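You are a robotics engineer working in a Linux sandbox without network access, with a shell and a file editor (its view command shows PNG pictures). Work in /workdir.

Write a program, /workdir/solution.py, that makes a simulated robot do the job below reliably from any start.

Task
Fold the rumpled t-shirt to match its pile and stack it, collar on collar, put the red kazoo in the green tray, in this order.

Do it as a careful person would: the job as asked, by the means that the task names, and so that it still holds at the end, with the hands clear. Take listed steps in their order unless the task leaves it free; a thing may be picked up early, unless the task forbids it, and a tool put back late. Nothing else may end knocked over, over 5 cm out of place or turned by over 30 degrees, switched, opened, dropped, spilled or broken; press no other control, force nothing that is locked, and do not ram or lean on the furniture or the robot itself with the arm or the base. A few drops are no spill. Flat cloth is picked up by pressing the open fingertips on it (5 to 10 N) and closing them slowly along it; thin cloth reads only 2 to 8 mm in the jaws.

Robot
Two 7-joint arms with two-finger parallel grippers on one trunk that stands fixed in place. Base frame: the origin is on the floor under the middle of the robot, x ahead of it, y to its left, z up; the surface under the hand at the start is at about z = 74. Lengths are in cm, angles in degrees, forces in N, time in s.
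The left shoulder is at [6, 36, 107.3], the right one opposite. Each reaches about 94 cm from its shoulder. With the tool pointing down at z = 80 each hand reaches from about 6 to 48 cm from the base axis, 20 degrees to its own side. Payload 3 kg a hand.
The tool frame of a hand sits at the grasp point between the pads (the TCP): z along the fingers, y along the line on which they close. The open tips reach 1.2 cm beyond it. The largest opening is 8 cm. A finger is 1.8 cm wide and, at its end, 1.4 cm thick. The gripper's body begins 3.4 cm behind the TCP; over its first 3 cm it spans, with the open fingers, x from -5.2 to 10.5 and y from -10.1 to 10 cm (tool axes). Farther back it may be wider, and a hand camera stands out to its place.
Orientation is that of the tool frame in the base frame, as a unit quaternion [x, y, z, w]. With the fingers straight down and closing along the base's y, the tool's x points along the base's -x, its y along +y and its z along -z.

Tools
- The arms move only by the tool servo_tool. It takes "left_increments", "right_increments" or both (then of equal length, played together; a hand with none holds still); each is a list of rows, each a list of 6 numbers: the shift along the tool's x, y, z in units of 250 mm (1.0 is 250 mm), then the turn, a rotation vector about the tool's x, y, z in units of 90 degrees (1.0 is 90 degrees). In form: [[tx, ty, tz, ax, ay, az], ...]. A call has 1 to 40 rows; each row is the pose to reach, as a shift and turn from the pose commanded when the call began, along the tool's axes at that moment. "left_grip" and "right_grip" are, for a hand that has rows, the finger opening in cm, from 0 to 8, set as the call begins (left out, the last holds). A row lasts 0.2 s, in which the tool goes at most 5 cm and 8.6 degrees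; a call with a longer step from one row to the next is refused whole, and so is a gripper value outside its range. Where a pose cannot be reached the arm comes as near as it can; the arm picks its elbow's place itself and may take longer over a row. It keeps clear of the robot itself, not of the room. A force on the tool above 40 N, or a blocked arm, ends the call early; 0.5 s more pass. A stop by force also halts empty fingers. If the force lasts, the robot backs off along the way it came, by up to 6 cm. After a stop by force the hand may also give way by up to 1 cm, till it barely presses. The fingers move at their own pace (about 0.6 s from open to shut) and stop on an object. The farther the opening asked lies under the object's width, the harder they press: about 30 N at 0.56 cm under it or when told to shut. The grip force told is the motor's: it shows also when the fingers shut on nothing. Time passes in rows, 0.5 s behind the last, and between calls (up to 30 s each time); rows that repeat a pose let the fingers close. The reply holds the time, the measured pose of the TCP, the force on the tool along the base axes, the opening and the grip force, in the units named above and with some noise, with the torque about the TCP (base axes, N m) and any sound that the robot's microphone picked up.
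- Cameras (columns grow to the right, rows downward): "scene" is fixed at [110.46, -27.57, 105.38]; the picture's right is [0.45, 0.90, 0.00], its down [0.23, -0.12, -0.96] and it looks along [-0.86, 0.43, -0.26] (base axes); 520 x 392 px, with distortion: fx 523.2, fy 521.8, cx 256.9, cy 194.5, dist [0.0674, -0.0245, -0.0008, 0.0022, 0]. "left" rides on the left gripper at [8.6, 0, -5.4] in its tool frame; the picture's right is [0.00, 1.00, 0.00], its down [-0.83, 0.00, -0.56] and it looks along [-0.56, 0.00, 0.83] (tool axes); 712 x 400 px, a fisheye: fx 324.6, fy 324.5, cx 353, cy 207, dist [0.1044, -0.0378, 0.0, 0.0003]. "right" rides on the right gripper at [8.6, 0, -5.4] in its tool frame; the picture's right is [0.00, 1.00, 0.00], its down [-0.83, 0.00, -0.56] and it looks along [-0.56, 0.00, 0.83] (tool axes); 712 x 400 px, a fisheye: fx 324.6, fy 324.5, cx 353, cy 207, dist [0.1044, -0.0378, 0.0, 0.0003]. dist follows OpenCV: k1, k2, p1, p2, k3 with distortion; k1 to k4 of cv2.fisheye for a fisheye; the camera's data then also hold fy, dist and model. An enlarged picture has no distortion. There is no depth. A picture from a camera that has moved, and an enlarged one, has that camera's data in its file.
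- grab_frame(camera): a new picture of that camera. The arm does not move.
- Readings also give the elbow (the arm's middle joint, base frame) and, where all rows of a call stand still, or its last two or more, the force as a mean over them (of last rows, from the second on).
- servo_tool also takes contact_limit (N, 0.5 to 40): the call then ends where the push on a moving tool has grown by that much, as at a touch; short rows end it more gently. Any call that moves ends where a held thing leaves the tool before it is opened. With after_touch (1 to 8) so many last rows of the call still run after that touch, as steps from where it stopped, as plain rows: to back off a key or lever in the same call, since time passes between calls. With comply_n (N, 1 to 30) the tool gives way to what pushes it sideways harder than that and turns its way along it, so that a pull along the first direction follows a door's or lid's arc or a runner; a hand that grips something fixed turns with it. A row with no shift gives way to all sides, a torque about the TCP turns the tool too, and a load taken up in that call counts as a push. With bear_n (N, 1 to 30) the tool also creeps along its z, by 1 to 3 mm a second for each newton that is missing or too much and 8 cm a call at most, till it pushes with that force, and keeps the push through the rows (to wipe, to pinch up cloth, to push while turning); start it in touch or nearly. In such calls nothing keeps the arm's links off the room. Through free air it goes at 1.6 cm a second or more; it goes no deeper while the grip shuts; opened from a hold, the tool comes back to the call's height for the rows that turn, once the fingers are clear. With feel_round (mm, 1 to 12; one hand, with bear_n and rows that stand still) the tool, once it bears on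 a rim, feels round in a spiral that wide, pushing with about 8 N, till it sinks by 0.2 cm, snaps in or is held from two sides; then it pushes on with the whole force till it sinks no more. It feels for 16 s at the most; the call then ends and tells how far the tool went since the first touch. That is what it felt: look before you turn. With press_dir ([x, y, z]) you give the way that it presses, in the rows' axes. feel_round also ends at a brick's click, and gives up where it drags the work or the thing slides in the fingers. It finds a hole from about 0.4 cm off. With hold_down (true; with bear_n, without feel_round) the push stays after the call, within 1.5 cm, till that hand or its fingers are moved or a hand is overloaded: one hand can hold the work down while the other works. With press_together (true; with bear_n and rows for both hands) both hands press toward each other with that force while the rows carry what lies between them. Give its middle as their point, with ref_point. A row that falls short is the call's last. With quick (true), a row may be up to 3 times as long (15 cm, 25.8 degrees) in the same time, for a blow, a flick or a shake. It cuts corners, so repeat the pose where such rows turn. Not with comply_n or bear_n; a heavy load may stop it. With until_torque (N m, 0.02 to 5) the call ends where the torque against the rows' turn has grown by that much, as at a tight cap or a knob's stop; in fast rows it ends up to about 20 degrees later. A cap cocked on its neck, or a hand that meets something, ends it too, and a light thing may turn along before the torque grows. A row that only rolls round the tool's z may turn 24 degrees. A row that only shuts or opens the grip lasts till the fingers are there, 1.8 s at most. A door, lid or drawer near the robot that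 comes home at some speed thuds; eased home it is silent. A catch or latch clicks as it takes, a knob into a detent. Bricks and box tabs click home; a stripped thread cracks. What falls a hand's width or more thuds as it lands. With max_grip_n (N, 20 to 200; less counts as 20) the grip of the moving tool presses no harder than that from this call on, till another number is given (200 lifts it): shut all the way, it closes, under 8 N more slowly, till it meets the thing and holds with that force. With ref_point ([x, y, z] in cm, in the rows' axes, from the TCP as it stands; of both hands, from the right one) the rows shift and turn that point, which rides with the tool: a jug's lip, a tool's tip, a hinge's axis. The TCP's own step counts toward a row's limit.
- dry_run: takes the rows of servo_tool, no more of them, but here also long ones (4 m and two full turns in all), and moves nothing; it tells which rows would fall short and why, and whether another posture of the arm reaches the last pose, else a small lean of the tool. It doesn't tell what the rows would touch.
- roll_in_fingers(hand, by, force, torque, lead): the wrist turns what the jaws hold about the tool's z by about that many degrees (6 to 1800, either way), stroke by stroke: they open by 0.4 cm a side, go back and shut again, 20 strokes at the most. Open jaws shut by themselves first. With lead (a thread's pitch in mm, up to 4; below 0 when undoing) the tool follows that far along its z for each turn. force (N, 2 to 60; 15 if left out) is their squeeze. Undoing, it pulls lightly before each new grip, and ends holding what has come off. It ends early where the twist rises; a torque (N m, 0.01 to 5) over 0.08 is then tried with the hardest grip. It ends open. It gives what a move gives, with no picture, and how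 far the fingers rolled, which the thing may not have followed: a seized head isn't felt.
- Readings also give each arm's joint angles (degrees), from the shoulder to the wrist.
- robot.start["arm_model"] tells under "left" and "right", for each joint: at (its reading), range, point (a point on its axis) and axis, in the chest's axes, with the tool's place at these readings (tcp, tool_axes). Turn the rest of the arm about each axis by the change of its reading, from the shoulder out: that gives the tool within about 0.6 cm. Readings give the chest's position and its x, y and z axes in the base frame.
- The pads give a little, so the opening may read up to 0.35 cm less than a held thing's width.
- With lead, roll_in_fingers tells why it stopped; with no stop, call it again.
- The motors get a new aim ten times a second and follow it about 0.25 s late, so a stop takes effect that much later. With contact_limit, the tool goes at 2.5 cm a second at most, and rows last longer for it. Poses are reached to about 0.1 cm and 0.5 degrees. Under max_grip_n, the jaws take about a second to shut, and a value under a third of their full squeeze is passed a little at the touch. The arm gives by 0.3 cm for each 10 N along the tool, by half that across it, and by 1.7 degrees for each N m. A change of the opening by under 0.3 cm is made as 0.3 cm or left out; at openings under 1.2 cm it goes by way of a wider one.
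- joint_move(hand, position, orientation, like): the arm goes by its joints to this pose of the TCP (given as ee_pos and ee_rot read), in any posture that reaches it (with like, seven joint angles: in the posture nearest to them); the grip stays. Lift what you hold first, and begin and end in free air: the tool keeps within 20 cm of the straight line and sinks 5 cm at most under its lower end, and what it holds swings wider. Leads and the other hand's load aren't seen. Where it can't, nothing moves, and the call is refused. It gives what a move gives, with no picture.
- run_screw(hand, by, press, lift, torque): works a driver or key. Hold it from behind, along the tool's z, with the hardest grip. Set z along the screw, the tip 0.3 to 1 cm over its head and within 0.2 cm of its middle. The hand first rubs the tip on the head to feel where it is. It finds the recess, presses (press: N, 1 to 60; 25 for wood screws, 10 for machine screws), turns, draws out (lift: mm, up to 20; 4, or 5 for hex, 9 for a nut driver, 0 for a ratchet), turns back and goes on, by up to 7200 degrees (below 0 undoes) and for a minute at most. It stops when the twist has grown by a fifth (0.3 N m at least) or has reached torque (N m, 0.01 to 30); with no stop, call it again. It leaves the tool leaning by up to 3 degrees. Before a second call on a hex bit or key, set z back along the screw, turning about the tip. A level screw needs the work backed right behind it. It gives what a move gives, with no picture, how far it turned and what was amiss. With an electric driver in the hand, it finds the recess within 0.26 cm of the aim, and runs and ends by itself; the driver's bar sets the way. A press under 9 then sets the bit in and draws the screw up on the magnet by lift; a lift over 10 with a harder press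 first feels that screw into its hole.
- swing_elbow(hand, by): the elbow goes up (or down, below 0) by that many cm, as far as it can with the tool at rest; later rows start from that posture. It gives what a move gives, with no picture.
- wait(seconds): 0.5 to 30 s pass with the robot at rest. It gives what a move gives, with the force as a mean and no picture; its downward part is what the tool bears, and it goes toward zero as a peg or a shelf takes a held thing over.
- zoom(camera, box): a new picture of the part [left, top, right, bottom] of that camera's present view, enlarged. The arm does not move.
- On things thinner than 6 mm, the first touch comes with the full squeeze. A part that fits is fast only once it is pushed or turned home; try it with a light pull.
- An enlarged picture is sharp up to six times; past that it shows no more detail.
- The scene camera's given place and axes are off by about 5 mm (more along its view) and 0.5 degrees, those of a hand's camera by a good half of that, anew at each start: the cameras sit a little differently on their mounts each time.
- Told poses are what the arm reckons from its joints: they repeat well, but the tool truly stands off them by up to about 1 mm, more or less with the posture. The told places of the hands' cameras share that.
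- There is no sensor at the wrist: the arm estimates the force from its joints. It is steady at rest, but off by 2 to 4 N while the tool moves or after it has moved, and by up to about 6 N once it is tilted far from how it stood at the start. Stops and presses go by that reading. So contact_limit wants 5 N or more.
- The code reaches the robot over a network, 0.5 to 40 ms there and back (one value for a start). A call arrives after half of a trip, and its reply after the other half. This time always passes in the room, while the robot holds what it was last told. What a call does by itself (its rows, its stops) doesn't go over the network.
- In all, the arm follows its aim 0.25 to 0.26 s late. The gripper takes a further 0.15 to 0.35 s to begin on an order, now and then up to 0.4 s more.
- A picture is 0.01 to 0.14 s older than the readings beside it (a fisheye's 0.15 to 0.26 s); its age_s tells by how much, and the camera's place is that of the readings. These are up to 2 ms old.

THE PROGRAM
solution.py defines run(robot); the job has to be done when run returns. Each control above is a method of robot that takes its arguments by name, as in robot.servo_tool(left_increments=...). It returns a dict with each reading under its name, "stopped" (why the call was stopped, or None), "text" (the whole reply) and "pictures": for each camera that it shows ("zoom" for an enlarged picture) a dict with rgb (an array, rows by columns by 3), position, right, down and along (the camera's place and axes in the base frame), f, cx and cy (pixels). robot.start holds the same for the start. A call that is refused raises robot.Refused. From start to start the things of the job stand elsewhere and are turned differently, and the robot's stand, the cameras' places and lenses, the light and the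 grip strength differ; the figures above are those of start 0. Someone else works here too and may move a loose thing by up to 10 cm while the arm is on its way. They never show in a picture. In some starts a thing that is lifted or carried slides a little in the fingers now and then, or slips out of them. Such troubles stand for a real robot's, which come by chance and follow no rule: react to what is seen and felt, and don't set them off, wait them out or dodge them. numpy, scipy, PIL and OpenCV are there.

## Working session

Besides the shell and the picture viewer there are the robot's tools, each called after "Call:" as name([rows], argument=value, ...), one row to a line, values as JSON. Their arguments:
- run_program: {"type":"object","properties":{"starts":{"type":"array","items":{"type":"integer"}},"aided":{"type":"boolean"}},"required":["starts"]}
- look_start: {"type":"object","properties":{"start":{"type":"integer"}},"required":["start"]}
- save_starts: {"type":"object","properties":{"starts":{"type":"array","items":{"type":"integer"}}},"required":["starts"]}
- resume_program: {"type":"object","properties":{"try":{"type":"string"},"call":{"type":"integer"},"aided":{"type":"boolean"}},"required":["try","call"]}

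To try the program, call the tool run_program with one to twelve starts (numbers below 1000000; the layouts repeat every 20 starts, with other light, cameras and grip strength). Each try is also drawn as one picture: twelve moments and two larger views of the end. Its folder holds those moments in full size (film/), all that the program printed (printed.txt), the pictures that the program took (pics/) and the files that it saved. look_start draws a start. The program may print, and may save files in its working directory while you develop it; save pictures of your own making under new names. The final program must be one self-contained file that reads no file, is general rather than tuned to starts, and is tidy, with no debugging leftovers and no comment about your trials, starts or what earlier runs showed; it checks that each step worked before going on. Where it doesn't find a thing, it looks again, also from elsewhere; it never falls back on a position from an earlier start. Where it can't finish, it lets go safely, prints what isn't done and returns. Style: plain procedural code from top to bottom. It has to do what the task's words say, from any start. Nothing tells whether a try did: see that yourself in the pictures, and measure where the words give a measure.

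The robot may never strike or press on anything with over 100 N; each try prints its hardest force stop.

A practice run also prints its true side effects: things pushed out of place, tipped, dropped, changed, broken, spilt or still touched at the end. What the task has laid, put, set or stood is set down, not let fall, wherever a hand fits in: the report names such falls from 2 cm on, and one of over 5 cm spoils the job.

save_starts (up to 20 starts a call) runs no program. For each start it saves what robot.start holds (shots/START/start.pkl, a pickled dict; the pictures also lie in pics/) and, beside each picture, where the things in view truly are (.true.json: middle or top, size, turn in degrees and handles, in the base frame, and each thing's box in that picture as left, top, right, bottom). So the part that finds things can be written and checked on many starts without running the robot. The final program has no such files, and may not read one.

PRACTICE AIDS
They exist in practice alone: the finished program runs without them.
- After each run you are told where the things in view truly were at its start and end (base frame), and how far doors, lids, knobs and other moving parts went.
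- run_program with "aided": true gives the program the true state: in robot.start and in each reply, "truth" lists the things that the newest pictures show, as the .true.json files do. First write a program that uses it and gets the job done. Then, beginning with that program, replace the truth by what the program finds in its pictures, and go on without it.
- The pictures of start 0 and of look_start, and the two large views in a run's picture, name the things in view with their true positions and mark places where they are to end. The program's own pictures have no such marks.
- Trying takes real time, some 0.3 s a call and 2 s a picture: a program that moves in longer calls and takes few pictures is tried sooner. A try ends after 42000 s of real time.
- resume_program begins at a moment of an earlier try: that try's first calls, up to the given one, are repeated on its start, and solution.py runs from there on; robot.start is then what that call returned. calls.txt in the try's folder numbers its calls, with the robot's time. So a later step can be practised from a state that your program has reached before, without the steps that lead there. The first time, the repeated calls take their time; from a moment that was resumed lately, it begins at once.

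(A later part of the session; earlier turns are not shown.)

View /workdir/runs/023_start208/film.png

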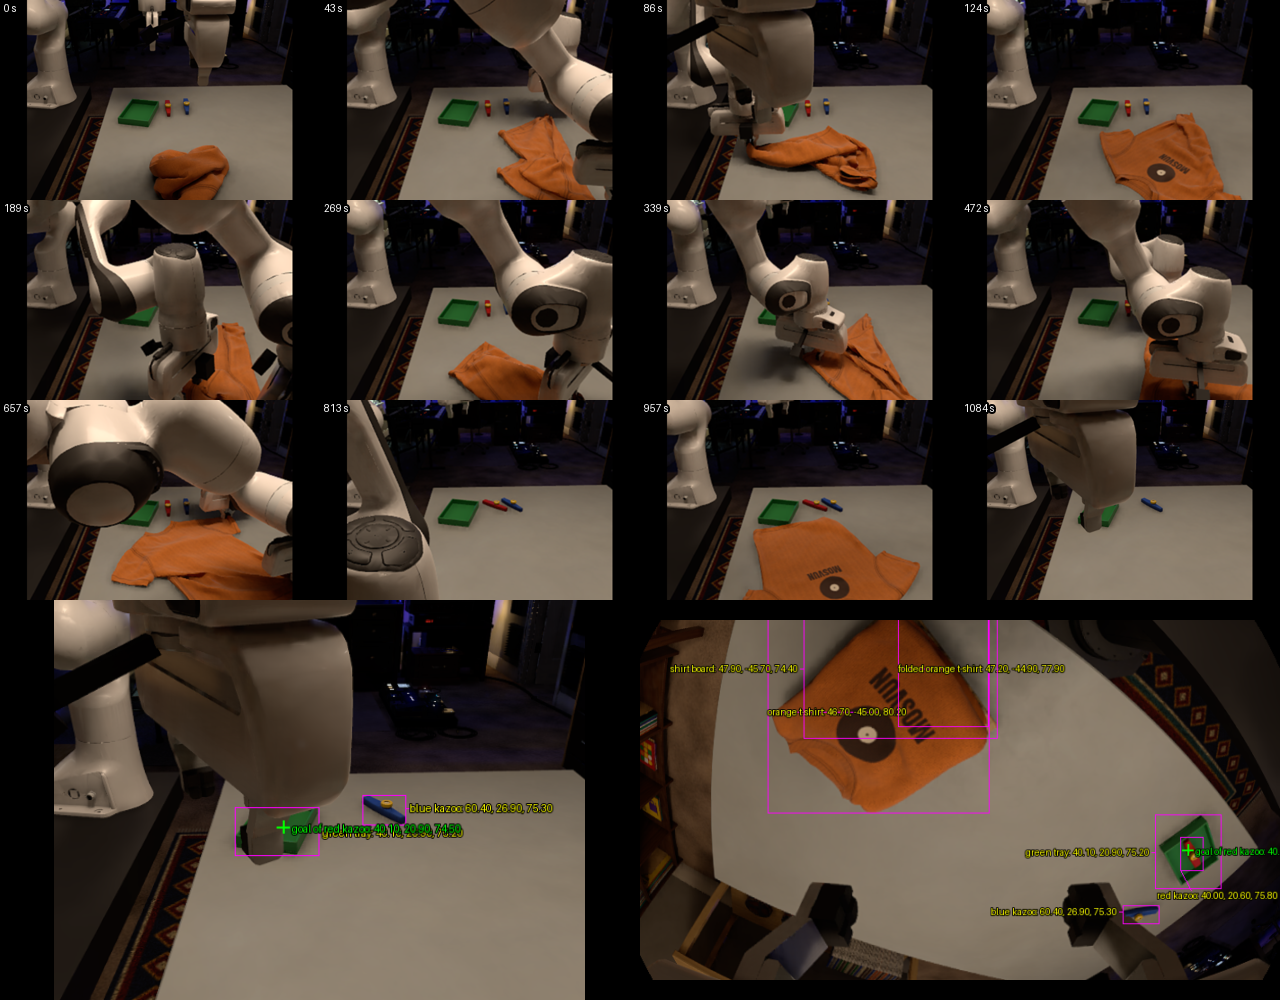

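```bash
cd /workdir; cat solution.py | sed -n 1,520p
```

```text
"""Fold the rumpled t-shirt, stack it on its pile, then put the red kazoo in the green tray.

Lengths are in cm and angles in degrees, in the base frame. A hand's pose is
[x, y, z, yaw, lean_x, lean_y]: with yaw 0 the fingers close along y, and the lean
is the level direction in which they point, as long as their angle from the vertical.
"""
from contextlib import suppress
from itertools import islice, product

import cv2
import numpy as np
from scipy.interpolate import interp1d
from scipy.ndimage import gaussian_filter1d
from scipy.spatial import cKDTree
from scipy.spatial.transform import Rotation

TABLE = 74.0
HANDS = ("left", "right")
SIDE = {"left": 1, "right": -1}
SHOULDER = {"left": np.array([6, 36, 107.3]), "right": np.array([6, -36, 107.3])}
DOWN = Rotation.from_quat([0, 1, 0, 0])
NEAREST, REACH = 23.0, 68.0  # from the shoulder to the wrist

# Maps of the table have x down the rows and y along the columns.
CELL = 0.2
CORNER = np.array([12.0, -104.0])
GRID = np.stack(np.meshgrid(np.arange(450), np.arange(820), indexing="ij"), -1) * CELL + CORNER

now = {}  # the robot, its last reply, the poses it was sent to and what is known of the table


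class Failed(Exception):
    """A step cannot be finished."""


# ---------------------------------------------------------------- geometry

def unit(angle):
    return np.array([np.cos(np.radians(angle)), np.sin(np.radians(angle))])


def heading(vector):
    return np.degrees(np.arctan2(vector[1], vector[0]))


def wrap(angle, period=360):
    return (angle + period / 2) % period - period / 2


def length(vector):
    return np.linalg.norm(vector, axis=-1)


def across(vector):
    return np.array([-vector[1], vector[0]])


def turned(points, angle):
    return np.asarray(points, float) @ np.array([unit(angle), across(unit(angle))])


def frame(pose):
    lean = Rotation.from_rotvec([pose[5], -pose[4], 0], degrees=True)
    return lean * Rotation.from_euler("z", pose[3], degrees=True) * DOWN


def rectangle(middle, angle, long, wide):
    return middle + turned(np.array([[1, 1], [1, -1], [-1, -1], [-1, 1]]) * [long / 2, wide / 2], angle)


def lattice(first, last, wide):
    """Points at most 5 cm apart over a band that runs along x."""
    return np.array(list(product(np.linspace(first, last, int((last - first) / 5) + 2),
                                 np.linspace(-wide / 2, wide / 2, int(wide / 5) + 2))))


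def mirrored(point, origin, normal):
    return point - 2 * ((point - origin) @ normal) * normal


def wrist_distance(hand, pose, shifts=np.zeros(2)):
    """How far the wrist is from the shoulder in this pose, or with the pose shifted over the table."""
    angle = np.radians(length(pose[4:]))
    fingers = np.append(np.radians(pose[4:]) * np.sinc(angle / np.pi), -np.cos(angle))
    arm = pose[:3] + shifts @ np.eye(2, 3) - 20.7 * fingers - SHOULDER[hand]
    along = arm @ fingers
    return np.hypot(along, np.sqrt(np.maximum(length(arm) ** 2 - along ** 2, 0)) - 8.8)


def in_reach(hand, pose, farthest=REACH):
    """The pose, leaning away from the shoulder or toward it as much as it takes to get there."""
    pose = np.array(pose, float)
    outward = unit(heading(pose[:3] - SHOULDER[hand]))
    while wrist_distance(hand, pose) > farthest and pose[4:] @ outward < 45:
        pose[4:] += outward
    while wrist_distance(hand, pose) < NEAREST and pose[4:] @ outward > -45:
        pose[4:] -= outward
    return pose


def pose_at(hand, place, z, yaw, lean=(0, 0)):
    return in_reach(hand, [*place, z, yaw, *lean])


def middle_yaw(hand, place):
    """The yaw in the middle of the wrist's range, which goes 164 degrees either way."""
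    return heading(place - SHOULDER[hand][:2]) - 45 * SIDE[hand]


def easy_yaw(hand, place, yaw, period=180):
    """Of the yaws that close the fingers alike, the one nearest to the middle of the wrist's range."""
    return middle_yaw(hand, place) + wrap(yaw - middle_yaw(hand, place), period)


# ---------------------------------------------------------------- moving

def measured(hand, near_yaw):
    rotation = Rotation.from_quat(now["reply"][hand + "_ee_rot"])
    fingers = rotation.apply([0, 0, 1])
    lean = unit(heading(fingers)) * np.degrees(np.arccos(np.clip(-fingers[2], -1, 1)))
    spin = frame([0, 0, 0, near_yaw, *lean]).inv() * rotation
    yaw = near_yaw - spin.as_rotvec(degrees=True)[2]
    return np.concatenate([now["reply"][hand + "_ee_pos"], [yaw], lean])


def gap(hand):
    return now["reply"][hand + "_finger_gap"]


def increments(paths):
    """The rows for the robot that take each hand from where it is through its poses."""
    orders = {}
    for hand, poses in paths.items():
        back = frame(now[hand]).inv()
        orders[hand + "_increments"] = [
            [*back.apply(pose[:3] - now[hand][:3]) / 25, *(back * frame(pose)).as_rotvec(degrees=True) / 90]
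            for pose in poses]
    return orders


def reachable(paths):
    return "short" not in now["robot"].dry_run(**increments(paths))["text"]


def rows_along(paths, steps):
    """The hands' poses, row by row, on the straight ways between their way points."""
    rows = [np.array([now[hand] for hand in paths])]
    for goals, step in zip(zip(*paths.values()), steps):
        line = np.linspace(rows[-1], goals, 13)
        line[1:] = [[in_reach(hand, pose, REACH + 2) for hand, pose in zip(paths, poses)] for poses in line[1:]]
        legs = np.diff(line, axis=0)
        effort = np.maximum(length(legs[..., :3]) / step, length(legs[..., 3:]) / (20 if step > 5 else 7.6))
        total = np.append(0, np.cumsum(effort.max(1) + 1e-6))
        count = max(1, int(np.ceil(total[-1] - 0.01)))
        rows += list(interp1d(total, line, axis=0)(np.linspace(0, total[-1], count + 1)[1:]))
    return np.array(rows[1:])


def move(paths, steps, grip=None, pressing=False, **options):
    """Take each hand through its way points, at so many cm a row; tell whether they got there."""
    steps = np.broadcast_to(steps, len(next(iter(paths.values()))))
    rows = rows_along(paths, steps)
    if max(steps) > 5:
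        options["quick"] = True
    if grip is not None:
        options.update({hand + "_grip": grip for hand in paths})
    while len(rows):
        part = rows[:40]
        now["reply"] = now["robot"].servo_tool(**increments(dict(zip(paths, part.swapaxes(0, 1)))), **options)
        errors = np.array([[measured(hand, pose[3]) - pose for hand, pose in zip(paths, row)] for row in part])
        misses = np.maximum(length(errors[..., :3]), length(errors[..., 3:]) / 3.5)
        last = np.flatnonzero(misses.max(1) <= max(misses.max(1).min(), 1.5))[-1]
        for hand, pose, error, miss in zip(paths, part[last], errors[last], misses[last]):
            exact = last == len(part) - 1 and not now["reply"]["stopped"] and miss < (1.0 if pressing else 0.35)
            now[hand] = pose if exact else pose + error
        if now["reply"]["stopped"] or misses[last].max() > 1.5:
            return False
        rows = rows_along({hand: rows[last + 1:, index] for index, hand in enumerate(paths)},
                          [9 if max(steps) > 5 else 4.9] * len(rows))
    return True


def raised(hand, by):
    return now[hand] + [0, 0, by, 0, 0, 0]


def rest_pose(hand):
    return pose_at(hand, [40, 38 * SIDE[hand]], 108, -30 * SIDE[hand])


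def way_to(hand, goal):
    """Way points that go up and away from the trunk first, and rest at the goal."""
    return [np.maximum(now[hand], [38, -np.inf, TABLE + 16, *now[hand][3:]])] + [goal] * 3


def travel(goals, grip=8):
    """Take empty hands to their goals; by their joints where the way is barred or the arm has become twisted."""
    if not move({hand: way_to(hand, goal) for hand, goal in goals.items()}, 9, grip=grip):
        for hand, goal in goals.items():
            move({hand: way_to(hand, goal)}, 9)
    for hand, goal in goals.items():
        short = length(now[hand] - goal) > 4 and now[hand][2] > TABLE + 12
        twisted = abs(now["reply"][hand + "_joint angles"][2]) > 50 and now[hand][2] > TABLE + 25
        if short or twisted:
            with suppress(now["robot"].Refused):
                now["reply"] = now["robot"].joint_move(
                    hand=hand, position=goal[:3].tolist(), orientation=frame(goal).as_quat().tolist(),
                    like=list(now["robot"].start[hand + "_joint angles"]))
                now[hand] = measured(hand, goal[3])
        if length(now[hand][:3] - goal[:3]) > 20:
            raise Failed(f"the {hand} arm is blocked")


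# ---------------------------------------------------------------- seeing

def project(picture, points):
    offset = np.asarray(points, np.float32) - np.float32(picture["position"])
    x, y, z = (offset @ np.float32(picture[axis]) for axis in ("right", "down", "along"))
    if picture.get("model") == "fisheye":
        radius = np.hypot(x, y) + 1e-6
        angle = np.arctan2(radius, z)
        scale = angle * np.polyval([*picture["dist"][::-1], 1], angle ** 2) / radius
        scale = np.where(angle < 1.2, scale, 1e4)
    else:
        scale = 1 / np.maximum(z, 1e-3)
    return np.stack([picture["f"] * x * scale + picture["cx"],
                     picture.get("fy", picture["f"]) * y * scale + picture["cy"]], -1).astype(np.float32)


def from_above(picture, z, grid=GRID):
    """The picture as a map of the level plane at z, with the grey table's colour as 1."""
    pixels = picture["rgb"][::4, ::4].reshape(-1, 3).astype(np.float32)
    grey = pixels[(pixels.min(1) > 0.62 * pixels.max(1)) & (pixels.max(1) > 45)]
    white = np.median(grey, 0) if len(grey) else np.float32([110] * 3)
    image = cv2.GaussianBlur(picture["rgb"].astype(np.float32), (0, 0), 0.6) / white
    spots = project(picture, np.dstack([grid, np.full(grid.shape[:2], z)]))
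    return cv2.remap(image, spots, None, cv2.INTER_LINEAR)


def coloured(image, name):
    red, green, blue = np.moveaxis(image, -1, 0)
    warm = (green - blue) / np.maximum(red - blue, 1e-3)  # 0 is red, 1 is yellow
    if name == "orange":
        return (red > 0.2) & (warm > 0.26) & (green < 0.69 * red) & (blue < 0.42 * red)
    if name == "red":
        return (red > 0.3) & (abs(warm) < 0.24) & (np.maximum(green, blue) < 0.68 * red)
    if name == "green":
        return (green > 0.15) & (np.maximum(red, blue) < 0.85 * green)
    if name == "blue":
        return (blue > 0.25) & (np.maximum(red, green) < 0.76 * blue)
    return (image.min(-1) > 0.75 * image.max(-1)) & (image.min(-1) > 0.4)


def grown(mask, by):
    """The mask widened by so many cm, or narrowed if that is negative."""
    if by < 0:
        return ~grown(~mask, -by)
    return cv2.distanceTransform((~mask).astype(np.uint8), cv2.DIST_L2, 5) * CELL <= by


def patches(mask, least):
    """The mask's patches of at least so many square cm, largest first and with their holes filled."""
    contours = cv2.findContours(mask.astype(np.uint8), cv2.RETR_EXTERNAL, cv2.CHAIN_APPROX_NONE)[0]
    contours = [contour for contour in contours if cv2.contourArea(contour) * CELL ** 2 >= least]
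    contours.sort(key=cv2.contourArea, reverse=True)
    return [cv2.drawContours(np.zeros(mask.shape, np.uint8), [contour], -1, 1, -1) > 0 for contour in contours]


def polygon(points):
    cells = np.round((np.asarray(points) - CORNER)[:, ::-1] / CELL).astype(np.int32)
    return cv2.fillPoly(np.zeros(GRID.shape[:2], np.uint8), [cells], 1) > 0


def hull(points):
    return cv2.convexHull(np.float32(points))[:, 0]


def at(image, points):
    cells = np.round((np.asarray(points) - CORNER) / CELL).astype(int)
    cells = np.clip(cells, 0, np.array(image.shape[:2]) - 1)
    return image[cells[..., 0], cells[..., 1]]


def box(mask):
    """Middle, length, width and long direction of the smallest rectangle round a patch."""
    middle, (first, second), angle = cv2.minAreaRect(np.float32(GRID[mask]))
    return np.array(middle), max(first, second), min(first, second), angle + 90 * (second > first)


def view_pose(hand, place, height, yaw=0, lean=28):
    """Where the hand holds its camera so high over a place, or as little aslant as its reach allows."""
    for slant in range(0, 41, 2):
        pose = np.concatenate([[0, 0, 0, yaw], (slant - lean) * unit(yaw)])
        up, back = height * unit(slant)
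        pose[:3] = np.append(place - back * unit(yaw), TABLE + up) - frame(pose).apply([8.6, 0, -5.4])
        if wrist_distance(hand, pose) < REACH:
            break
    return pose


def snap(hand, region=None):
    """A picture from this hand's camera, enlarged to the given points if there are any."""
    if region is None:
        return now["robot"].grab_frame(camera=hand)["pictures"][hand]
    pose, lens = now[hand], now["robot"].start["pictures"][hand]
    axes = frame(pose).apply([[8.6, 0, -5.4], [0, 1, 0], [-0.83, 0, -0.56], [-0.56, 0, 0.83]])
    camera = dict(lens, position=pose[:3] + axes[0], right=axes[1], down=axes[2], along=axes[3])
    spots = project(camera, np.column_stack([region, np.full(len(region), TABLE)]))
    limits = np.clip([spots.min(0), spots.max(0)], 0, lens["rgb"].shape[1::-1])
    return now["robot"].zoom(camera=hand, box=[int(value) for value in limits.ravel()])["pictures"]["zoom"]


def look(hand, place, height, yaw=0):
    travel({hand: view_pose(hand, place, height, yaw)})
    return snap(hand)


# ---------------------------------------------------------------- the table

def table_top(picture, image):
    """The rectangle round the grey top, leaving out the part of the picture that shows the fingers."""
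    spots = (project(picture, np.dstack([GRID, np.full(GRID.shape[:2], TABLE)]))
             - [picture["cx"], picture["cy"]]) / picture["f"]
    fingers = (spots[..., 1] > 0.22) & (abs(spots[..., 0]) > 0.27)
    grey = patches(grown(coloured(image, "grey") & ~fingers, -1.0), 500)
    if not grey:
        return np.zeros_like(fingers)
    return grown(polygon(cv2.boxPoints(cv2.minAreaRect(np.float32(GRID[grey[0]])))), 0.6)


def things_of(image, colour):
    """The patches that may be the green tray or a kazoo, joined across small gaps such as a kazoo's cap."""
    mask = coloured(image, colour) & grown(now["table"], -1.0)
    for shirt in patches(grown(coloured(image, "orange") & now["table"], 0.4), 60):
        mask &= ~grown(shirt, 0.4)
    solid = grown(grown(mask, -0.25), 0.45) & mask
    found = patches(grown(grown(solid, 2.5), -2.45) | solid, 6)
    if colour == "green":
        return [polygon(hull(GRID[patch])) for patch in found if box(patch)[2] > 6]
    return [patch for patch in found if 6 < box(patch)[1] < 16 and box(patch)[2] < 6]


def squareness(mask):
    _, long, wide, _ = box(mask)
    return mask.sum() * CELL ** 2 / (long * wide)


def white_label(picture, z, region):
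    """Where the white middle of the print lies on the plane at z, or None."""
    image = from_above(picture, z)
    dark = grown(grown((image[..., 0] < 0.6 * np.median(image[region, 0])) & region, 0.4), -0.4)
    for disc in patches(dark, 14):
        label = grown(polygon(hull(GRID[disc])), -0.8) & (image[..., 2] > 0.55)
        if label.sum() * CELL ** 2 > 0.8:
            return GRID[label].mean(0)
    return None


def read_print(picture, z, region):
    """The print's middle and the direction from its lettering up to the collar, or None."""
    label = white_label(picture, z, region)
    if label is None:
        return None
    text = np.array([[x, y] for x in np.arange(-6.7, -4.6, 0.25) for y in np.arange(-4.5, 4.6, 0.25)])
    angles = np.arange(-180, 180)
    shade = from_above(picture, z, label + np.array([turned(text, angle) for angle in angles]))[..., 0].mean(1)
    return label, angles[gaussian_filter1d(shade, 4, mode="wrap").argmin()]


def survey():
    """Find the table, the pile, the rumpled shirt and the things to keep clear of."""
    for place in ([47, -15], [54, -34], [47, 4], [60, -20]):
        travel({"left": rest_pose("left"), "right": view_pose("right", place, 62, lean=22)})
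        picture = snap("right")
        image = from_above(picture, TABLE)
        now["table"] = table_top(picture, image)
        shirts = sorted(patches(coloured(image, "orange") & now["table"], 150), key=squareness)
        things = [things_of(image, colour) for colour in ("green", "red", "blue")]
        if len(shirts) >= 2 and things[0] and things[1]:
            now["things"] = grown(np.any(sum(things, []), 0), 0.3)
            return picture, shirts
    raise Failed("the shirt, its pile, the kazoo and the tray were not all found")


def pile_height(first, second, region):
    """The height at which two pictures agree on the place of the top shirt's print, or None."""
    spots = [white_label(picture, TABLE, region) for picture in (first, second)]
    if spots[0] is None or spots[1] is None:
        return None
    slopes = [(spot - picture["position"][:2]) / (picture["position"][2] - TABLE)
              for spot, picture in zip(spots, (first, second))]
    change = slopes[0] - slopes[1]
    return TABLE + (spots[0] - spots[1]) @ change / (change @ change)


def note_room():
    """Map how far each place lies from the pile, from the pile or any other thing, and inside the table's edge."""
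    areas = {"off pile": ~now["board"], "room": ~(now["board"] | now["things"]), "inside": now["table"]}
    for name, free in areas.items():
        ins, outs = (cv2.distanceTransform(side.astype(np.uint8), cv2.DIST_L2, 5) for side in (free, ~free))
        now[name] = (ins - outs) * CELL


def note_things(picture):
    """Keep clear of the tray and the kazoos also where they have been moved to."""
    image = from_above(picture, TABLE + 1)
    for colour in ("green", "red", "blue"):
        for patch in things_of(image, colour)[:1]:
            if (patch & ~grown(now["things"], 1.5)).sum() * CELL ** 2 > 4:
                now["things"] |= patch
                note_room()


def read_pile(picture, top, near):
    """Note the top shirt's place, size and collar direction; tell whether it was seen."""
    mask = coloured(from_above(picture, top - 1), "orange") & now["table"]
    found = [patch for patch in patches(grown(grown(mask, -2), 2.1) & mask, 250) if squareness(patch) > 0.85]
    if not found:
        return False
    patch = min(found, key=lambda patch: length(GRID[patch].mean(0) - near))
    middle, long, wide, angle = box(patch)
    printed = read_print(picture, top, patch)
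    if printed is None or length(middle - near) > 14:
        return False
    angle = printed[1] + wrap(angle - printed[1], 90)
    now["pile"] = {"middle": middle, "angle": angle, "long": long, "wide": wide, "top": top, "label": printed[0]}
    now["board"] = polygon(rectangle(middle, angle, long + 3, wide + 3))
    note_room()
    return True


def find_pile(overview, shirts):
    """Measure the pile, which is the squarest of the orange patches unless a closer look shows otherwise."""
    for shift, height, index in (([0, 0], 38, -1), ([0, 12], 44, -1), ([0, 0], 38, 0), ([-3, -4], 34, -1)):
        near = GRID[shirts[index]].mean(0)
        picture = look("right", near + shift, height)
        top = pile_height(overview, picture, grown(shirts[index], 3))
        if top is not None and TABLE + 3 < top < TABLE + 12 and read_pile(picture, top, near):
            now["shirt"] = GRID[shirts[-1 - index]].mean(0)
            return
    raise Failed("the pile could not be measured")


# ---------------------------------------------------------------- the shirt in a picture

# Half of the flat shirt: across from its middle, and up from its hem.
HEM, CUFF, COLLAR, PRINT = np.array([[14.6, 0], [24.3, 30.2], [0, 41.5], [0, 29.7]])
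EDGE = [[0, 0], HEM, [14.8, 23.8], [18.6, 22.4], CUFF, [13.7, 37.6], [6.3, 41.5], [3.5, 40.6], [0, 40.3]]
SEAMS = [[[0, 1.1], [14, 1.1]], [[17.9, 23.2], [23.2, 30.5]],
         [[14.6, 24.2], [12.6, 27.5], [11.9, 31.5], [12.4, 35], [13.4, 37.2]],
         [[6, 40.3], [3.3, 39], [0, 38.6]]]
STRIP = np.array([[7.5, 38.6], [-7.5, 38.6], [7.5, -2], [-7.5, -2]])  # the half fold's pinches and their goals
OUTLINE = np.vstack([EDGE, np.array(EDGE)[-2:0:-1] * [-1, 1]])


def samples(lines):
    """Points 1.5 cm apart along lines on both halves of the shirt, and the normals there."""
    points, normals = [], []
    for line in lines:
        for start, end in zip(np.array(line[:-1], float), np.array(line[1:], float)):
            count = max(1, round(length(end - start) / 1.5))
            points += [start + (end - start) * (k + 0.5) / count for k in range(count)]
            normals += [-across(end - start) / length(end - start)] * count
    return [np.vstack([half, np.array(half) * [-1, 1]]) for half in (points, normals)]


def contour_of(mask):
    """The points round a patch and the outward normals there."""
    contour = max(cv2.findContours(mask.astype(np.uint8), cv2.RETR_EXTERNAL, cv2.CHAIN_APPROX_NONE)[0], key=len)
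    points = contour[:, 0, ::-1] * CELL + CORNER
    tangents = gaussian_filter1d(points, 4, axis=0, order=1, mode="wrap")
    normals = tangents[:, ::-1] * [1, -1] / np.maximum(length(tangents), 1e-6)[:, None]
    if (normals * (points - points.mean(0))).sum() < 0:
        normals = -normals
    return points, normals


def dark_lines(picture, mask, z):
    """Points on the thin dark lines of stitching and creases, and the normals there."""
    low, high = GRID[mask].min(0), GRID[mask].max(0)
    grid = np.stack(np.meshgrid(*(np.arange(a, b, 0.1) for a, b in zip(low, high)), indexing="ij"), -1)
    image = from_above(picture, z, grid)
    shade = cv2.GaussianBlur(np.log(image[..., 0] + 0.05), (0, 0), 1.1)
    xx, xy, yy = (cv2.Sobel(shade, -1, columns, 2 - columns) for columns in range(3))
    ridge = (xx + yy) / 2 + np.hypot((xx - yy) / 2, xy)
    cloth = at(grown(mask, -0.5), grid) & (cv2.blur(image[..., 0], (9, 9)) > 0.68 * np.median(image[at(mask, grid), 0]))
    lines = cloth & (ridge > max(0.05, 3.2 * np.percentile(ridge[cloth], 70)))
    angles = np.arctan2(2 * xy[lines], (xx - yy)[lines])[::2] / 2
    if len(angles) == 0:
        return CORNER[None], np.eye(2)[:1]
    return grid[lines][::2], np.column_stack([np.cos(angles), np.sin(angles)])


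def placed(fit, points):
    """Points of the flat shirt, where a fit puts them on the table."""
    return np.asarray(points, float) @ fit[:2] + fit[2]


def doubled(normals):
    """Normals with their angles doubled, so that opposite ones become equal."""
    return np.column_stack([normals[:, 0] ** 2 - normals[:, 1] ** 2, 2 * normals[:, 0] * normals[:, 1]])


def rough_fits(mask, features, label):
    """The few places and turns at which the flat shirt's edges and seams meet the most of what is seen."""
    middle = GRID[mask].mean(0)
    cells = np.stack(np.meshgrid(*[np.arange(-56, 57)] * 2, indexing="ij"), -1) + middle
    near = []
    for (points, normals), period in zip(features, (360, 180)):
        maps = []
        for angle in range(0, 360, 15):
            chosen = points[abs(wrap(heading(normals.T) - angle, period)) < 20]
            empty = np.ones(cells.shape[:2], np.uint8)
            empty[tuple(np.clip(np.round(chosen - middle).astype(int) + 56, 0, 112).T)] = 0
            maps.append(np.exp(-np.minimum(cv2.distanceTransform(empty, cv2.DIST_L2, 3), 9) ** 2 / 3.5))
        near.append(maps)
    covered = at(mask, cells).astype(np.float32)
    printed = np.zeros_like(covered) if label is None else np.exp(-length(cells - label) ** 2 / 12)
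    body = np.array([[u, v] for u in range(-12, 13, 6) for v in range(3, 40, 6)])
    found = []
```

```bash
cd /workdir; cat solution.py | sed -n 520,1050p
```

```text
    found = []
    for angle in range(0, 360, 6):
        terms = [(covered, point, 0.5) for point in body] + [(printed, PRINT, 20)]
        for maps, (points, normals), weight in zip(near, PATTERN, (1.0, 0.7)):
            bins = np.round((heading(normals.T) + angle) / 15).astype(int) % 24
            terms += [(maps[index], point, weight) for index, point in zip(bins, points)]
        offsets = np.round(turned([term[1] - [0, 22] for term in terms], angle)).astype(int) + 31
        score = sum(weight * image[i:i + 51, j:j + 51] for (image, _, weight), (i, j) in zip(terms, offsets))
        shift = np.array(np.unravel_index(score.argmax(), score.shape)) - 25
        found.append((score.max(), angle, middle + shift - turned([0, 22], angle)))
    fits = []
    for _, angle, origin in sorted(found, key=lambda item: -item[0]):
        if all(abs(wrap(angle - heading(fit[0]))) > 15 for fit in fits) and len(fits) < 4:
            fits.append(np.vstack([turned(np.eye(2), angle), origin]))
    return fits


def refined(fit, features, pattern):
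    """The fit drawn onto the nearest like edges and seams, with a little stretch; and how well each point meets."""
    trees = [cKDTree(np.column_stack([points, 4 * kind(normals)]))
             for (points, normals), kind in zip(features, (np.asarray, lambda n: doubled(n) / 2))]
    for reach in (2.5, 2.5, 2, 2, 1.5, 1.5, 1.2, 1.2):
        rows, goals, meets = [], [], []
        for tree, (points, normals), kind in zip(trees, pattern, (np.asarray, lambda n: doubled(n) / 2)):
            normals = normals @ fit[:2]
            distance, index = tree.query(np.column_stack([placed(fit, points), 4 * kind(normals)]))
            meets.append(np.exp(-(distance / reach) ** 2 / 2))
            weighted = normals * np.sqrt(meets[-1])[:, None]
            rows.append(np.column_stack([points[:, :1] * weighted, points[:, 1:] * weighted, weighted]))
            goals.append((tree.data[index, :2] * weighted).sum(1))
        rigid = turned(np.eye(2), heading(fit[0] - across(fit[1]))).ravel()
        rows += [25 * np.eye(6)[:4], 0.1 * np.eye(6)[4:]]
        goals += [25 * rigid, 0.1 * fit[2]]
        fit = np.linalg.lstsq(np.vstack(rows), np.concatenate(goals), rcond=None)[0].reshape(3, 2)
    return fit, meets


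PATTERN = [samples([EDGE]), samples(SEAMS)]


def read_shirt(picture, mask):
    """Fit the flat shirt to what is seen of it, and tell whether its front is up."""
    z = TABLE + 0.4
    features = [contour_of(mask), dark_lines(picture, mask, z)]
    label = white_label(picture, z, mask)
    best = None
    for fit in rough_fits(mask, features, label):
        fit, meets = refined(fit, features, PATTERN)
        flat = polygon(placed(fit, OUTLINE))
        overlap = (flat & mask).sum() / (flat | mask).sum()
        score = meets[0].sum() + 0.7 * meets[1].sum() + 30 * overlap
        if label is not None:
            score += 20 * np.exp(-length(placed(fit, PRINT) - label) ** 2 / 12)
        if best is None or score > best["score"]:
            best = {"fit": fit, "score": score, "overlap": overlap}
    image = from_above(picture, z)
    chest = mask & (length(GRID - placed(best["fit"], PRINT - [0, 1.5])) < 7)
    ink = grown(grown(chest & (image[..., 0] < 0.55 * np.median(image[mask, 0])), -0.25), 0.25)
    return dict(best, mask=mask, features=features, front=ink.sum() * CELL ** 2 > 6)


def shirt_mask(picture, near):
    """The orange patch near a place, apart from what the pile covers in this picture."""
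    pile, eye = now["pile"], picture["position"]
    foot = rectangle(pile["middle"], pile["angle"], pile["long"] + 2, pile["wide"] + 2)
    top = eye[:2] + (foot - eye[:2]) * (eye[2] - TABLE) / (eye[2] - pile["top"])
    mask = coloured(from_above(picture, TABLE + 0.4), "orange") & grown(now["table"], 3)
    mask = grown(grown(mask & ~polygon(hull(np.vstack([foot, top]))), -0.3), 0.3)
    found = patches(grown(grown(mask, 0.5), -0.5) | mask, 25)
    if not found:
        return None
    return max(found, key=lambda patch: patch.sum() / (1 + (length(GRID[patch].mean(0) - near) / 20) ** 2))


def see_shirt(size=31, height=62):
    """Look down on the whole shirt with the right hand, with the left one out of the way."""
    best = None
    elsewhere = [[48, -15], [56, -40], [48, 10], [68, -15]]
    for _ in range(5):
        near = np.array(now["shirt"], float)
        travel({"left": rest_pose("left"), "right": view_pose("right", near, height, lean=22)})
        picture = snap("right", rectangle(near, 0, 2 * size, 2 * size))
        mask = shirt_mask(picture, near)
        if mask is None:
            now["shirt"], size, height = (elsewhere or [near]).pop(0), 40, 62
            continue
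        best = picture, mask
        low, high = GRID[mask].min(0), GRID[mask].max(0)
        now["shirt"] = (low + high) / 2
        if (abs(np.array([low, high]) - near) < [min(size, 0.47 * height) - 1, size - 1]).all() or size > 33:
            break
        size, height = max(size + 2, 31), 62
    if best is None:
        raise Failed("the shirt was not found")
    note_things(best[0])
    return best


# ---------------------------------------------------------------- handling cloth

ORIGINS = GRID[50:380:7, 200:640:7].reshape(-1, 2)  # the places tried for laying cloth

# In the tool's frame: the underside of the gripper's body and of its camera, and the open fingertips.
BODY = np.array([[x, y, -3.4] for x in (-2.6, 0, 2.6) for y in np.linspace(-10.5, 10.5, 11)]
                + [[x, y, -3.6] for x in (7, 9, 10.8) for y in (-2.2, 0, 2.2)])
TIPS = np.array([[x, y, 1.2] for x in (-0.9, 0.9) for y in (-3, -1, 1, 3)])


def clearance(pose):
    """How far the gripper stays over the pile and the other things, and its body over the table."""
    points = pose[:3] + frame(pose).apply(np.vstack([BODY, TIPS]))
    floor = np.select([at(now["board"], points[:, :2]), at(now["things"], points[:, :2])],
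                      [now["pile"]["top"], TABLE + 2.7], [TABLE] * len(BODY) + [0] * len(TIPS))
    return (points[:, 2] - floor).min()


def pinch_poses(hand, place, yaw, turn=0, freedom=90):
    """Poses for a pinch with both fingertips level, best first; the wrist can go on by the turn."""
    middle = middle_yaw(hand, place)
    found = []
    for offset in [angle for angle in (0, 15, -15, 30, -30, 50, -50, 70, -70, 90) if abs(angle) <= freedom]:
        for flip in (0, 180):
            spin = middle + wrap(yaw + offset + flip - middle)
            strain = max(abs(spin - middle), abs(spin + turn - middle))
            for lean in (0, 10, -10, 20, -20, 30, -30):
                pose = np.concatenate([place, [TABLE + 1.3 + 0.004 * abs(lean), spin], lean * unit(spin)])
                if strain < 150 and NEAREST < wrist_distance(hand, pose) < REACH + 1.5:
                    found.append((abs(offset) + 0.7 * abs(lean) + 0.1 * strain + 0.4 * max(strain - 110, 0), pose))
    found.sort(key=lambda item: item[0])
    return list(islice((pose for _, pose in found if clearance(pose) > 0.4), 3))


def approach(hand, pose, start=13):
    above = pose_at(hand, pose[:2], pose[2] + start, pose[3], pose[4:])
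    return [above] + [pose + [0, 0, height, 0, 0, 0] for height in (3.2, 1.0, 0)]


def choose(options, then=None):
    """The best pinch pose for each hand with which the arms get there, and on along a given way."""
    for poses in sorted(product(*(enumerate(poses) for poses in options.values())),
                        key=lambda pairs: sum(rank for rank, _ in pairs))[:6]:
        poses = dict(zip(options, (pose for _, pose in poses)))
        onward = then(poses) if then else {hand: [] for hand in poses}
        if reachable({hand: approach(hand, pose)[::3] + onward[hand] for hand, pose in poses.items()}):
            return poses
    return None


def holding(hand):
    return 0.1 < gap(hand) < 2.5


def nip(hands):
    """Close the fingers along the cloth that they press on and lift a little; tell whether all hold."""
    for _ in range(2):  # A stop by force halts the fingers.
        if move({hand: [now[hand], raised(hand, 0.5), raised(hand, 1.5)] for hand in hands}, [1, 0.5, 1], grip=0):
            break
    return all(holding(hand) for hand in hands)


def pinch(poses, width=4.0, start=13):
    """Come down from so high, press the open fingertips on the cloth with about 8 N and nip it."""
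    paths = {hand: approach(hand, pose, start) for hand, pose in poses.items()}
    arrived = move({hand: path + path[-1:] for hand, path in paths.items()}, [9, 4.8, 2.2, 0.5, 1],
                   grip=width, pressing=True)
    if not arrived and any(now[hand][2] > pose[2] + 4 for hand, pose in poses.items()):
        return False
    if arrived:
        force = {hand: now["reply"][hand + "_ft_force"][2] for hand in poses}
        if not all(4 < value < 16 for value in force.values()):
            move({hand: [raised(hand, np.clip((value - 8) * 0.03, -0.2, 0.6))] for hand, value in force.items()},
                 1, pressing=True)
    return nip(poses)


def let_go(strokes, width=3.0):
    """Open, stroke the pinched tuft flat and rise."""
    move({hand: [now[hand]] + [now[hand] + [*stroke, height, 0, 0, 0] for height in (0, 5)]
          for hand, stroke in strokes.items()}, [1, 2, 2.5], grip=width)


def put_down():
    """Lay down whatever the hands still hold, clear of the other things, and let go."""
    held = [hand for hand in HANDS if holding(hand)]
    high = [hand for hand in held if now[hand][2] > TABLE + 10]
    if len(high) == 1:
        hand, other = high[0], HANDS[high[0] == "left"]
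        move({other: [raised(other, max(0, TABLE + 20 - now[other][2])), rest_pose(other)]}, 8, grip=4)
        _, origin, angle = best_place([0], lambda angle: lying_cost(everywhere(lattice(-18, 18, 20), angle))
                                      + strain([(hand, [-16, 0]), (hand, [16, 0])], angle))
        yaw = easy_yaw(hand, origin, now[hand][3], 360)
        move({hand: [pose_at(hand, origin + [x, 0], TABLE + z, yaw) for x, z in ((16, 48), (-16, 4))]}, 4.8)
        now["shirt"] = origin
    elif high:
        move({hand: [pose_at(hand, now[hand][:2], max(TABLE + 4, floor_at(now[hand][:2]) + 4), now[hand][3])]
              for hand in high}, 4.8)
    if held:
        let_go({hand: [0, 0] for hand in held}, 5)


def floor_at(place):
    return now["pile"]["top"] if at(grown(now["board"], 10), place) else TABLE


def everywhere(points, angle):
    return ORIGINS[:, None] + turned(np.reshape(points, (-1, 2)), angle)


def crowding(spots, margin, name="room"):
    """A cost for each origin that grows where its spots come nearer to an obstacle than the margin."""
    room = at(now[name], spots).min(1)
    return np.maximum(margin - room, 0) ** 2 + 40 * np.maximum(-room, 0)


def lying_cost(spots):
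    return 2 * crowding(spots, 4.5) + 1.5 * np.maximum(2.5 - at(now["inside"], spots).min(1), 0) ** 2


def strain(stops, angle):
    """A cost for each origin that grows where the hands' stops lie too far from their shoulders, or too near."""
    distances = np.hstack([length(everywhere(point, angle) - SHOULDER[hand][:2]) for hand, point in stops])
    return (0.5 * np.maximum(distances - 75, 0) ** 2 + 5 * np.maximum(distances - 81, 0) ** 2
            + np.maximum(30 - distances, 0) ** 2 + 0.0005 * (distances - 52) ** 2).sum(1)


def best_place(angles, cost):
    """The least of a cost over all origins and these angles, and the origin and angle that have it."""
    costs = np.array([cost(angle) + 0.002 * (angle - np.mean(angles)) ** 2 for angle in angles])
    turn, index = np.unravel_index(costs.argmin(), costs.shape)
    return costs.min(), ORIGINS[index], angles[turn]


def tip_near(edge, place, outward, within=7):
    """The most outstanding point of an outline near a place, or None."""
    close = edge[length(edge - place) < within]
    if len(close) == 0:
        return None
    return close[np.argmax((close - place) @ outward - 0.3 * length(close - place))]


def inset(mask, tip, by):
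    """The point so far from a tip toward the cloth behind it."""
    cloth = GRID[mask]
    return tip + by * unit(heading(cloth[length(cloth - tip) < 4].mean(0) - tip))


def workable(mask):
    """The part of the shirt on which the fingers can come down."""
    free = mask & (now["room"] > 2.5) & (now["inside"] > 0.8)
    return (patches(free, 10) or [mask])[0]


def corners_of(shirt, side):
    """The hem corner and the cuff's tip of one side: where to pinch each, and how far it lies from its place."""
    mask = workable(shirt["mask"])
    edge = contour_of(mask)[0]
    found = []
    for corner, outward in ((HEM, [0.7, -0.7]), (CUFF, [1, 0.1])):
        place = placed(shirt["fit"], corner * [side, 1])
        tip = tip_near(edge, place, np.multiply(outward, [side, 1]) @ shirt["fit"][:2], 11)
        found.append((None, 99) if tip is None else (inset(mask, tip, 2.1), length(tip - place)))
    return found


# ---------------------------------------------------------------- spreading the shirt

def pair_poses(middle, angle, half, z, yaws):
    return {hand: pose_at(hand, middle + turned([0, SIDE[hand] * half], angle), z, yaws[hand] + angle)
            for hand in HANDS}


def pair_of(places):
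    """Middle, turn from the y axis and half length of the line between the hands' places."""
    line = places["left"][:2] - places["right"][:2]
    return (places["left"][:2] + places["right"][:2]) / 2, wrap(heading(line) - 90), length(line) / 2


def plan_lay(cloth, stops, half, side, strip=None):
    """Plan to lay cloth given across and along the line between the hands, trailing to one side of that line."""
    depth, flip = cloth[:, 0].max(), np.array([side, 1])
    stops = [(hand, [0, SIDE[hand] * half]) for hand in HANDS] + [(hand, point * flip) for hand, point in stops]
    starts = [(hand, [side * (depth + 6), SIDE[hand] * half]) for hand in HANDS]

    def cost(angle):
        later = 0 if strip is None else np.minimum(half_fold_cost(turned(strip * flip, angle)), 12)
        return (lying_cost(everywhere(cloth * flip, angle)) + strain(stops, angle) + later
                + 0.6 * crowding(everywhere((cloth + [6, 0]) * flip, angle), 3) + 0.05 * strain(starts, angle))

    least, middle, angle = best_place(range(-40, 41, 8), cost)
    return {"cost": least, "middle": middle, "angle": angle, "side": side, "depth": depth, "half": half,
            "centre": middle + turned([side * depth / 2, 0], angle)}


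def lay_out(plan, longest):
    """Lift the shirt by both hands till it hangs free, stretch it gently and draw it out flat on the table."""
    middle, angle, half = pair_of(now)
    yaws = {hand: now[hand][3] - angle for hand in HANDS}
    trail = plan["side"] * unit(plan["angle"])
    top = TABLE + plan["depth"] + 6
    run = plan["depth"] + 14
    while run > 20:
        poses = pair_poses(plan["middle"] + run * trail, plan["angle"], longest / 2, top, yaws)
        if all(length(pose[4:]) < 32 and length(pose[:2] - SHOULDER[hand][:2]) > 26 and pose[0] > 24
               for hand, pose in poses.items()):
            break
        run -= 1
    start = plan["middle"] + run * trail
    half = min(half, longest / 2 - 3) - 0.5
    way = [pair_poses(middle + (start - middle) * part, angle + (plan["angle"] - angle) * turn, half, z, yaws)
           for part, turn, z in ((0, 0, TABLE + 9), (0.3, 0.5, top - 16), (0.7, 1, top), (1, 1, top))]
    if not move({hand: [poses[hand] for poses in way] for hand in HANDS}, [3, 6, 6, 4]):
        return False
    taut = pair_poses(start, plan["angle"], longest / 2, top, yaws)
    move({hand: [pose] for hand, pose in taut.items()}, 0.5, contact_limit=5)
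    if not all(holding(hand) for hand in HANDS):
        return False
    half = pair_of(now)[2] - 1.3
    last = min(half, plan["half"] + 1)
    way = [pair_poses(plan["middle"] + back * trail, plan["angle"], span, z, yaws)
           for back, span, z in ((run, half, top - 1), (7, half, TABLE + 7.5), (0, last, TABLE + 2.8))]
    now["shirt"] = plan["centre"]
    if not move({hand: [poses[hand] for poses in way] for hand in HANDS}, [1, 4.8, 3]):
        return False
    let_go({hand: -3 * trail for hand in HANDS}, 3.5)
    return True


def loose_tip(shirt, spent):
    """Where to pinch a tip of the shirt that is sharp and far out, has stitching near it and may be a cuff."""
    mask = workable(shirt["mask"])
    cloth = GRID[mask]
    tips = hull(cloth)
    lines, body = cKDTree(shirt["features"][1][0]), cKDTree(cloth)
    sharp = 1 - body.query_ball_point(tips, 4, return_length=True) * CELL ** 2 / 25
    score = 2 * sharp + length(tips - cloth.mean(0)) / 20 - 0.25 * np.minimum(lines.query(tips)[0], 4)
    trust = np.clip((shirt["score"] - 35) / 25, 0, 2)
    for side in (1, -1):
        score += trust * np.exp(-length(tips - placed(shirt["fit"], CUFF * [side, 1])) ** 2 / 60)
    for place in spent:
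        score -= 2 * np.exp(-length(tips - place) ** 2 / 50)
    for tip in tips[np.argsort(-score)]:
        place = inset(mask, tip, 1.9)
        yield place, heading(place - tip) - 90


def hang_and_spread(shirt, spent):
    """Hang the shirt from one tip, take the point that hangs lowest as well, and lay it out between the two."""
    for place, yaw in islice(loose_tip(shirt, spent), 0, 12, 2):
        poses = choose({"right": pinch_poses("right", place, yaw)})
        if poses:
            break
    else:
        return False
    spent.append(place)
    if not pinch(poses):
        return False
    spent.clear()
    stops = [("left", [-20, 0]), ("left", [-4, 0]), ("right", [21, 0])]
    line = np.vstack([lattice(-18, 9, 14), [[-23, 0], [15, 0], [21, 0]]])
    _, middle, angle = best_place(range(-60, -19, 8),
                                  lambda angle: lying_cost(everywhere(line, angle)) + strain(stops, angle))
    along = unit(angle)
    yaw = easy_yaw("right", middle, angle)
    turn = yaw - now["right"][3]
    start = middle - 23 * along
    way = [raised("right", 6), pose_at("right", (place + middle) / 2, TABLE + 30, yaw - turn / 2),
           pose_at("right", start + 4 * along, TABLE + 54, yaw), pose_at("right", start, TABLE + 54, yaw),
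           pose_at("right", start, TABLE + 51, yaw), pose_at("right", middle + 21 * along, TABLE + 8, yaw)]
    now["shirt"] = middle
    if not move({"right": way}, [3, 8, 8, 2, 1.5, 4.8]) or not holding("right"):
        return False
    view = view_pose("left", middle - 17 * along + [0, 4], 38, -30, lean=22)
    move({"left": [view] * 3}, 9, grip=8)
    mask = shirt_mask(snap("left"), middle - 10 * along)
    if mask is None:
        return False
    mask = workable(mask)
    edge = contour_of(mask)[0]
    place = inset(mask, edge[np.argmax(length(edge - now["right"][:2]) * ((edge - now["right"][:2]) @ along < 0))], 2.1)
    _, angle, half = pair_of({"left": place, "right": now["right"]})
    poses = choose({"left": pinch_poses("left", place, angle + 90, -angle)})
    if not poses or not pinch(poses):
        return False
    half = min(half + 3, 21)
    cloth = np.array([[x, k * (half + 3 - 0.4 * x)] for x in range(0, 31, 6) for k in np.linspace(-1, 1, 7)])
    plan = min((plan_lay(cloth, [(hand, [22, 0]) for hand in HANDS], half, side) for side in (1, -1)),
               key=lambda plan: plan["cost"])
    laid = lay_out(plan, 52)
    spent.extend(now[hand][:2] for hand in HANDS)
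    return laid


def plan_by_side(shirt, side, doubt):
    """Plan to take the shirt by one side's hem corner and cuff and lay it on its front; None if they don't show."""
    (hem, hem_miss), (cuff, cuff_miss) = corners_of(shirt, side)
    if hem_miss > 7 or cuff_miss > 10 or shirt["score"] - 2 * (hem_miss + cuff_miss) < doubt:
        return None
    sleeve_hand = "left" if (cuff - hem) @ unit(heading(hem + cuff - [12, 0]) / 2 + 90) > 0 else "right"
    hem_hand = HANDS[sleeve_hand == "left"]
    places = {sleeve_hand: cuff, hem_hand: hem}
    middle, angle, _ = pair_of(places)
    held = np.array([HEM + [-1.5, 1.5], CUFF - [2.1, 0.2]])
    along = unit(heading(held[1] - held[0]))
    points = OUTLINE, PATTERN[0][0][::3], lattice(5, 35, 19)[:, ::-1]
    cloth, others, strip = ((part - held.mean(0)) @ np.array([across(along), along * SIDE[sleeve_hand]]).T
                            for part in (np.vstack(points), held * [-1, 1], STRIP))
    stops, half = list(zip((hem_hand, sleeve_hand), others)), length(held[1] - held[0]) / 2
    trailing = np.sign((placed(shirt["fit"], [0, 20]) - middle) @ unit(angle)) * (-1 if shirt["front"] else 1)
    plan = plan_lay(cloth, stops, half, trailing, strip)
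    if plan["cost"] > 100:  # No room this way round: lay it on its back, to be turned over by the other side.
        plan = dict(plan_lay(cloth, stops, half, -trailing), cost=100)
    return dict(plan, places=places, turn=plan["angle"] - angle, rank=hem_miss + 0.6 * cuff_miss + 0.05 * plan["cost"])


def side_grip(shirt, doubt):
    """The best plan by a side for which the arms reach both corners, with its pinch poses; or None."""
    plans = [plan for side in (1, -1) if (plan := plan_by_side(shirt, side, doubt))]
    for plan in sorted(plans, key=lambda plan: plan["rank"]):
        yaw = pair_of(plan["places"])[1] + 90
        poses = choose({hand: pinch_poses(hand, place, yaw, plan["turn"]) for hand, place in plan["places"].items()})
        if poses:
            return plan, poses
    return None


def side_pinches(shirt, side):
    """For each hand the poses in which it can pinch one side's hem corner or cuff to fold them in."""
    (hem, _), (cuff, _) = corners_of(shirt, side)
    if hem is None or cuff is None:
        return {hand: [] for hand in HANDS}
    outward = side * shirt["fit"][0]
    places = sorted([hem + 0.5 * outward, cuff], key=lambda place: -place[1])
    return {hand: pinch_poses(hand, place, heading(outward) + 90, freedom=50) for hand, place in zip(HANDS, places)}


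def flat_enough(shirt, overlap):
    """Whether the shirt lies on its front and fills so much of its flat outline, with all four corners in reach."""
    misses = [miss for side in (1, -1) for _, miss in corners_of(shirt, side)]
    edge = shirt["features"][0][0]
    flat = polygon(placed(shirt["fit"], OUTLINE))
    middle = polygon(placed(shirt["fit"], [[-10, 1.5], [10, 1.5], [10, 38], [-10, 38]]))
    return (not shirt["front"] and shirt["overlap"] > overlap and max(misses) < 4.5
            and (middle & ~shirt["mask"]).sum() * CELL ** 2 < 6 and at(grown(flat, 3), edge).all()
            and all(poses for side in (1, -1) for poses in side_pinches(shirt, side).values()))


def spread(passes):
    """Work on the shirt until it lies flat on its front, for as long as there are passes left."""
    spent, by_side = [], 0
    shirt = read_shirt(*see_shirt())
    for _ in passes:
        # Each pass by a side that leaves the shirt unfinished casts more doubt on the fit.
        found = side_grip(shirt, (48, 72, 115, 115, np.inf)[by_side])
        by_side = by_side + 1 if found else 0
        if not (pinch(found[1]) and lay_out(found[0], 38) if found else hang_and_spread(shirt, spent)):
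            put_down()
        shirt = read_shirt(*see_shirt())
        if flat_enough(shirt, (0.932, 0.932, 0.932, 0.92, 0.9)[by_side]):
            return shirt
    raise Failed("the shirt could not be spread flat")


# ---------------------------------------------------------------- folding

def arches(poses, goals, low, upright=0):
    """For each hand the arch from its pinch to its goal, which it reaches at the height low."""
    paths = {}
    for hand, pose in poses.items():
        shift = goals[hand] - pose[:2]
        peak = 0.4 * length(shift)
        paths[hand] = [pose_at(hand, pose[:2] + part * shift, max(pose[2] + rise * peak, low + lift),
                               pose[3], (1 - upright * part) * pose[4:])
                       for part, rise, lift in ((0.2, 0.55, 0.5), (0.5, 1, 1.2), (0.8, 0.55, 0.8), (1, 0, 0))]
    return paths


def fold_side(shirt, side, crease):
    """Fold one side and its sleeve over the line through two points."""
    inward = across(unit(heading(crease[1] - crease[0])))
    inward *= -np.sign(side * shirt["fit"][0] @ inward)

    def way(poses):
        goals = {hand: mirrored(pose[:2], crease[0], inward) - 1.5 * inward for hand, pose in poses.items()}
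        return arches(poses, goals, TABLE + 2.7, 1)

    poses = choose(side_pinches(shirt, side), way)
    if not poses or not pinch(poses, 3.2) or not move(way(poses), 2.5):
        return False
    let_go({hand: 3 * inward for hand in HANDS}, 2.4)
    return True


def crease_seen(fit, edge, side):
    """How far out the outline runs on a folded side, at the hem and at the shoulder."""
    u, v = ((edge - fit[2]) @ np.linalg.inv(fit[:2])).T
    chosen = (side * u > 4) & (v > 4) & (v < 35)
    if chosen.sum() < 20:
        return np.full(2, np.inf)
    return np.polyval(np.polyfit(v[chosen], side * u[chosen], 1), [0, 40])


def fold_sides(shirt):
    """Fold both sides in to the pile's width, a little narrower at the hem; give the collar's direction or None."""
    half = now["pile"]["wide"] / 2 + np.array([-1.3, 0.3])
    first = 1 if shirt["fit"][0, 0] < 0 else -1
    if not fold_side(shirt, first, placed(shirt["fit"], np.column_stack([first * half, [0, 40]]))):
        return None
    picture, mask = see_shirt(28, 58)
    features = [contour_of(mask), dark_lines(picture, mask, TABLE + 0.4)]
    pattern = [(points[first * points[:, 0] < 4], normals[first * points[:, 0] < 4]) for points, normals in PATTERN]
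    fit = refined(refined(shirt["fit"], features, pattern)[0], features, pattern)[0]
    excess = crease_seen(fit, features[0][0], first) - half
    if abs(excess).max() > 3:
        return None
    half = half - np.clip(0.5 * excess, -1, 1)
    if not fold_side({"fit": fit, "mask": mask}, -first, placed(fit, np.column_stack([-first * half, [0, 40]]))):
        return None
    return heading(fit[1])


def see_strip(toward):
    """The shirt with its sides folded in: hem, direction, length and shoulders; None if it is not straight."""
    _, mask = see_shirt(27, 58)
    angle = toward
    for _ in range(2):
        v, u = turned(GRID[mask], -angle).T
        start, end = np.percentile(v, [0.5, 99.8])
        stations = np.linspace(start + 2.5, end - 5, 12)
        sides = np.array([np.percentile(u[abs(v - station) < 1], [0, 100]) for station in stations])
        slope, offset = np.polyfit(stations, sides.mean(1), 1)
        hem = turned([start, offset + slope * start], angle)
```

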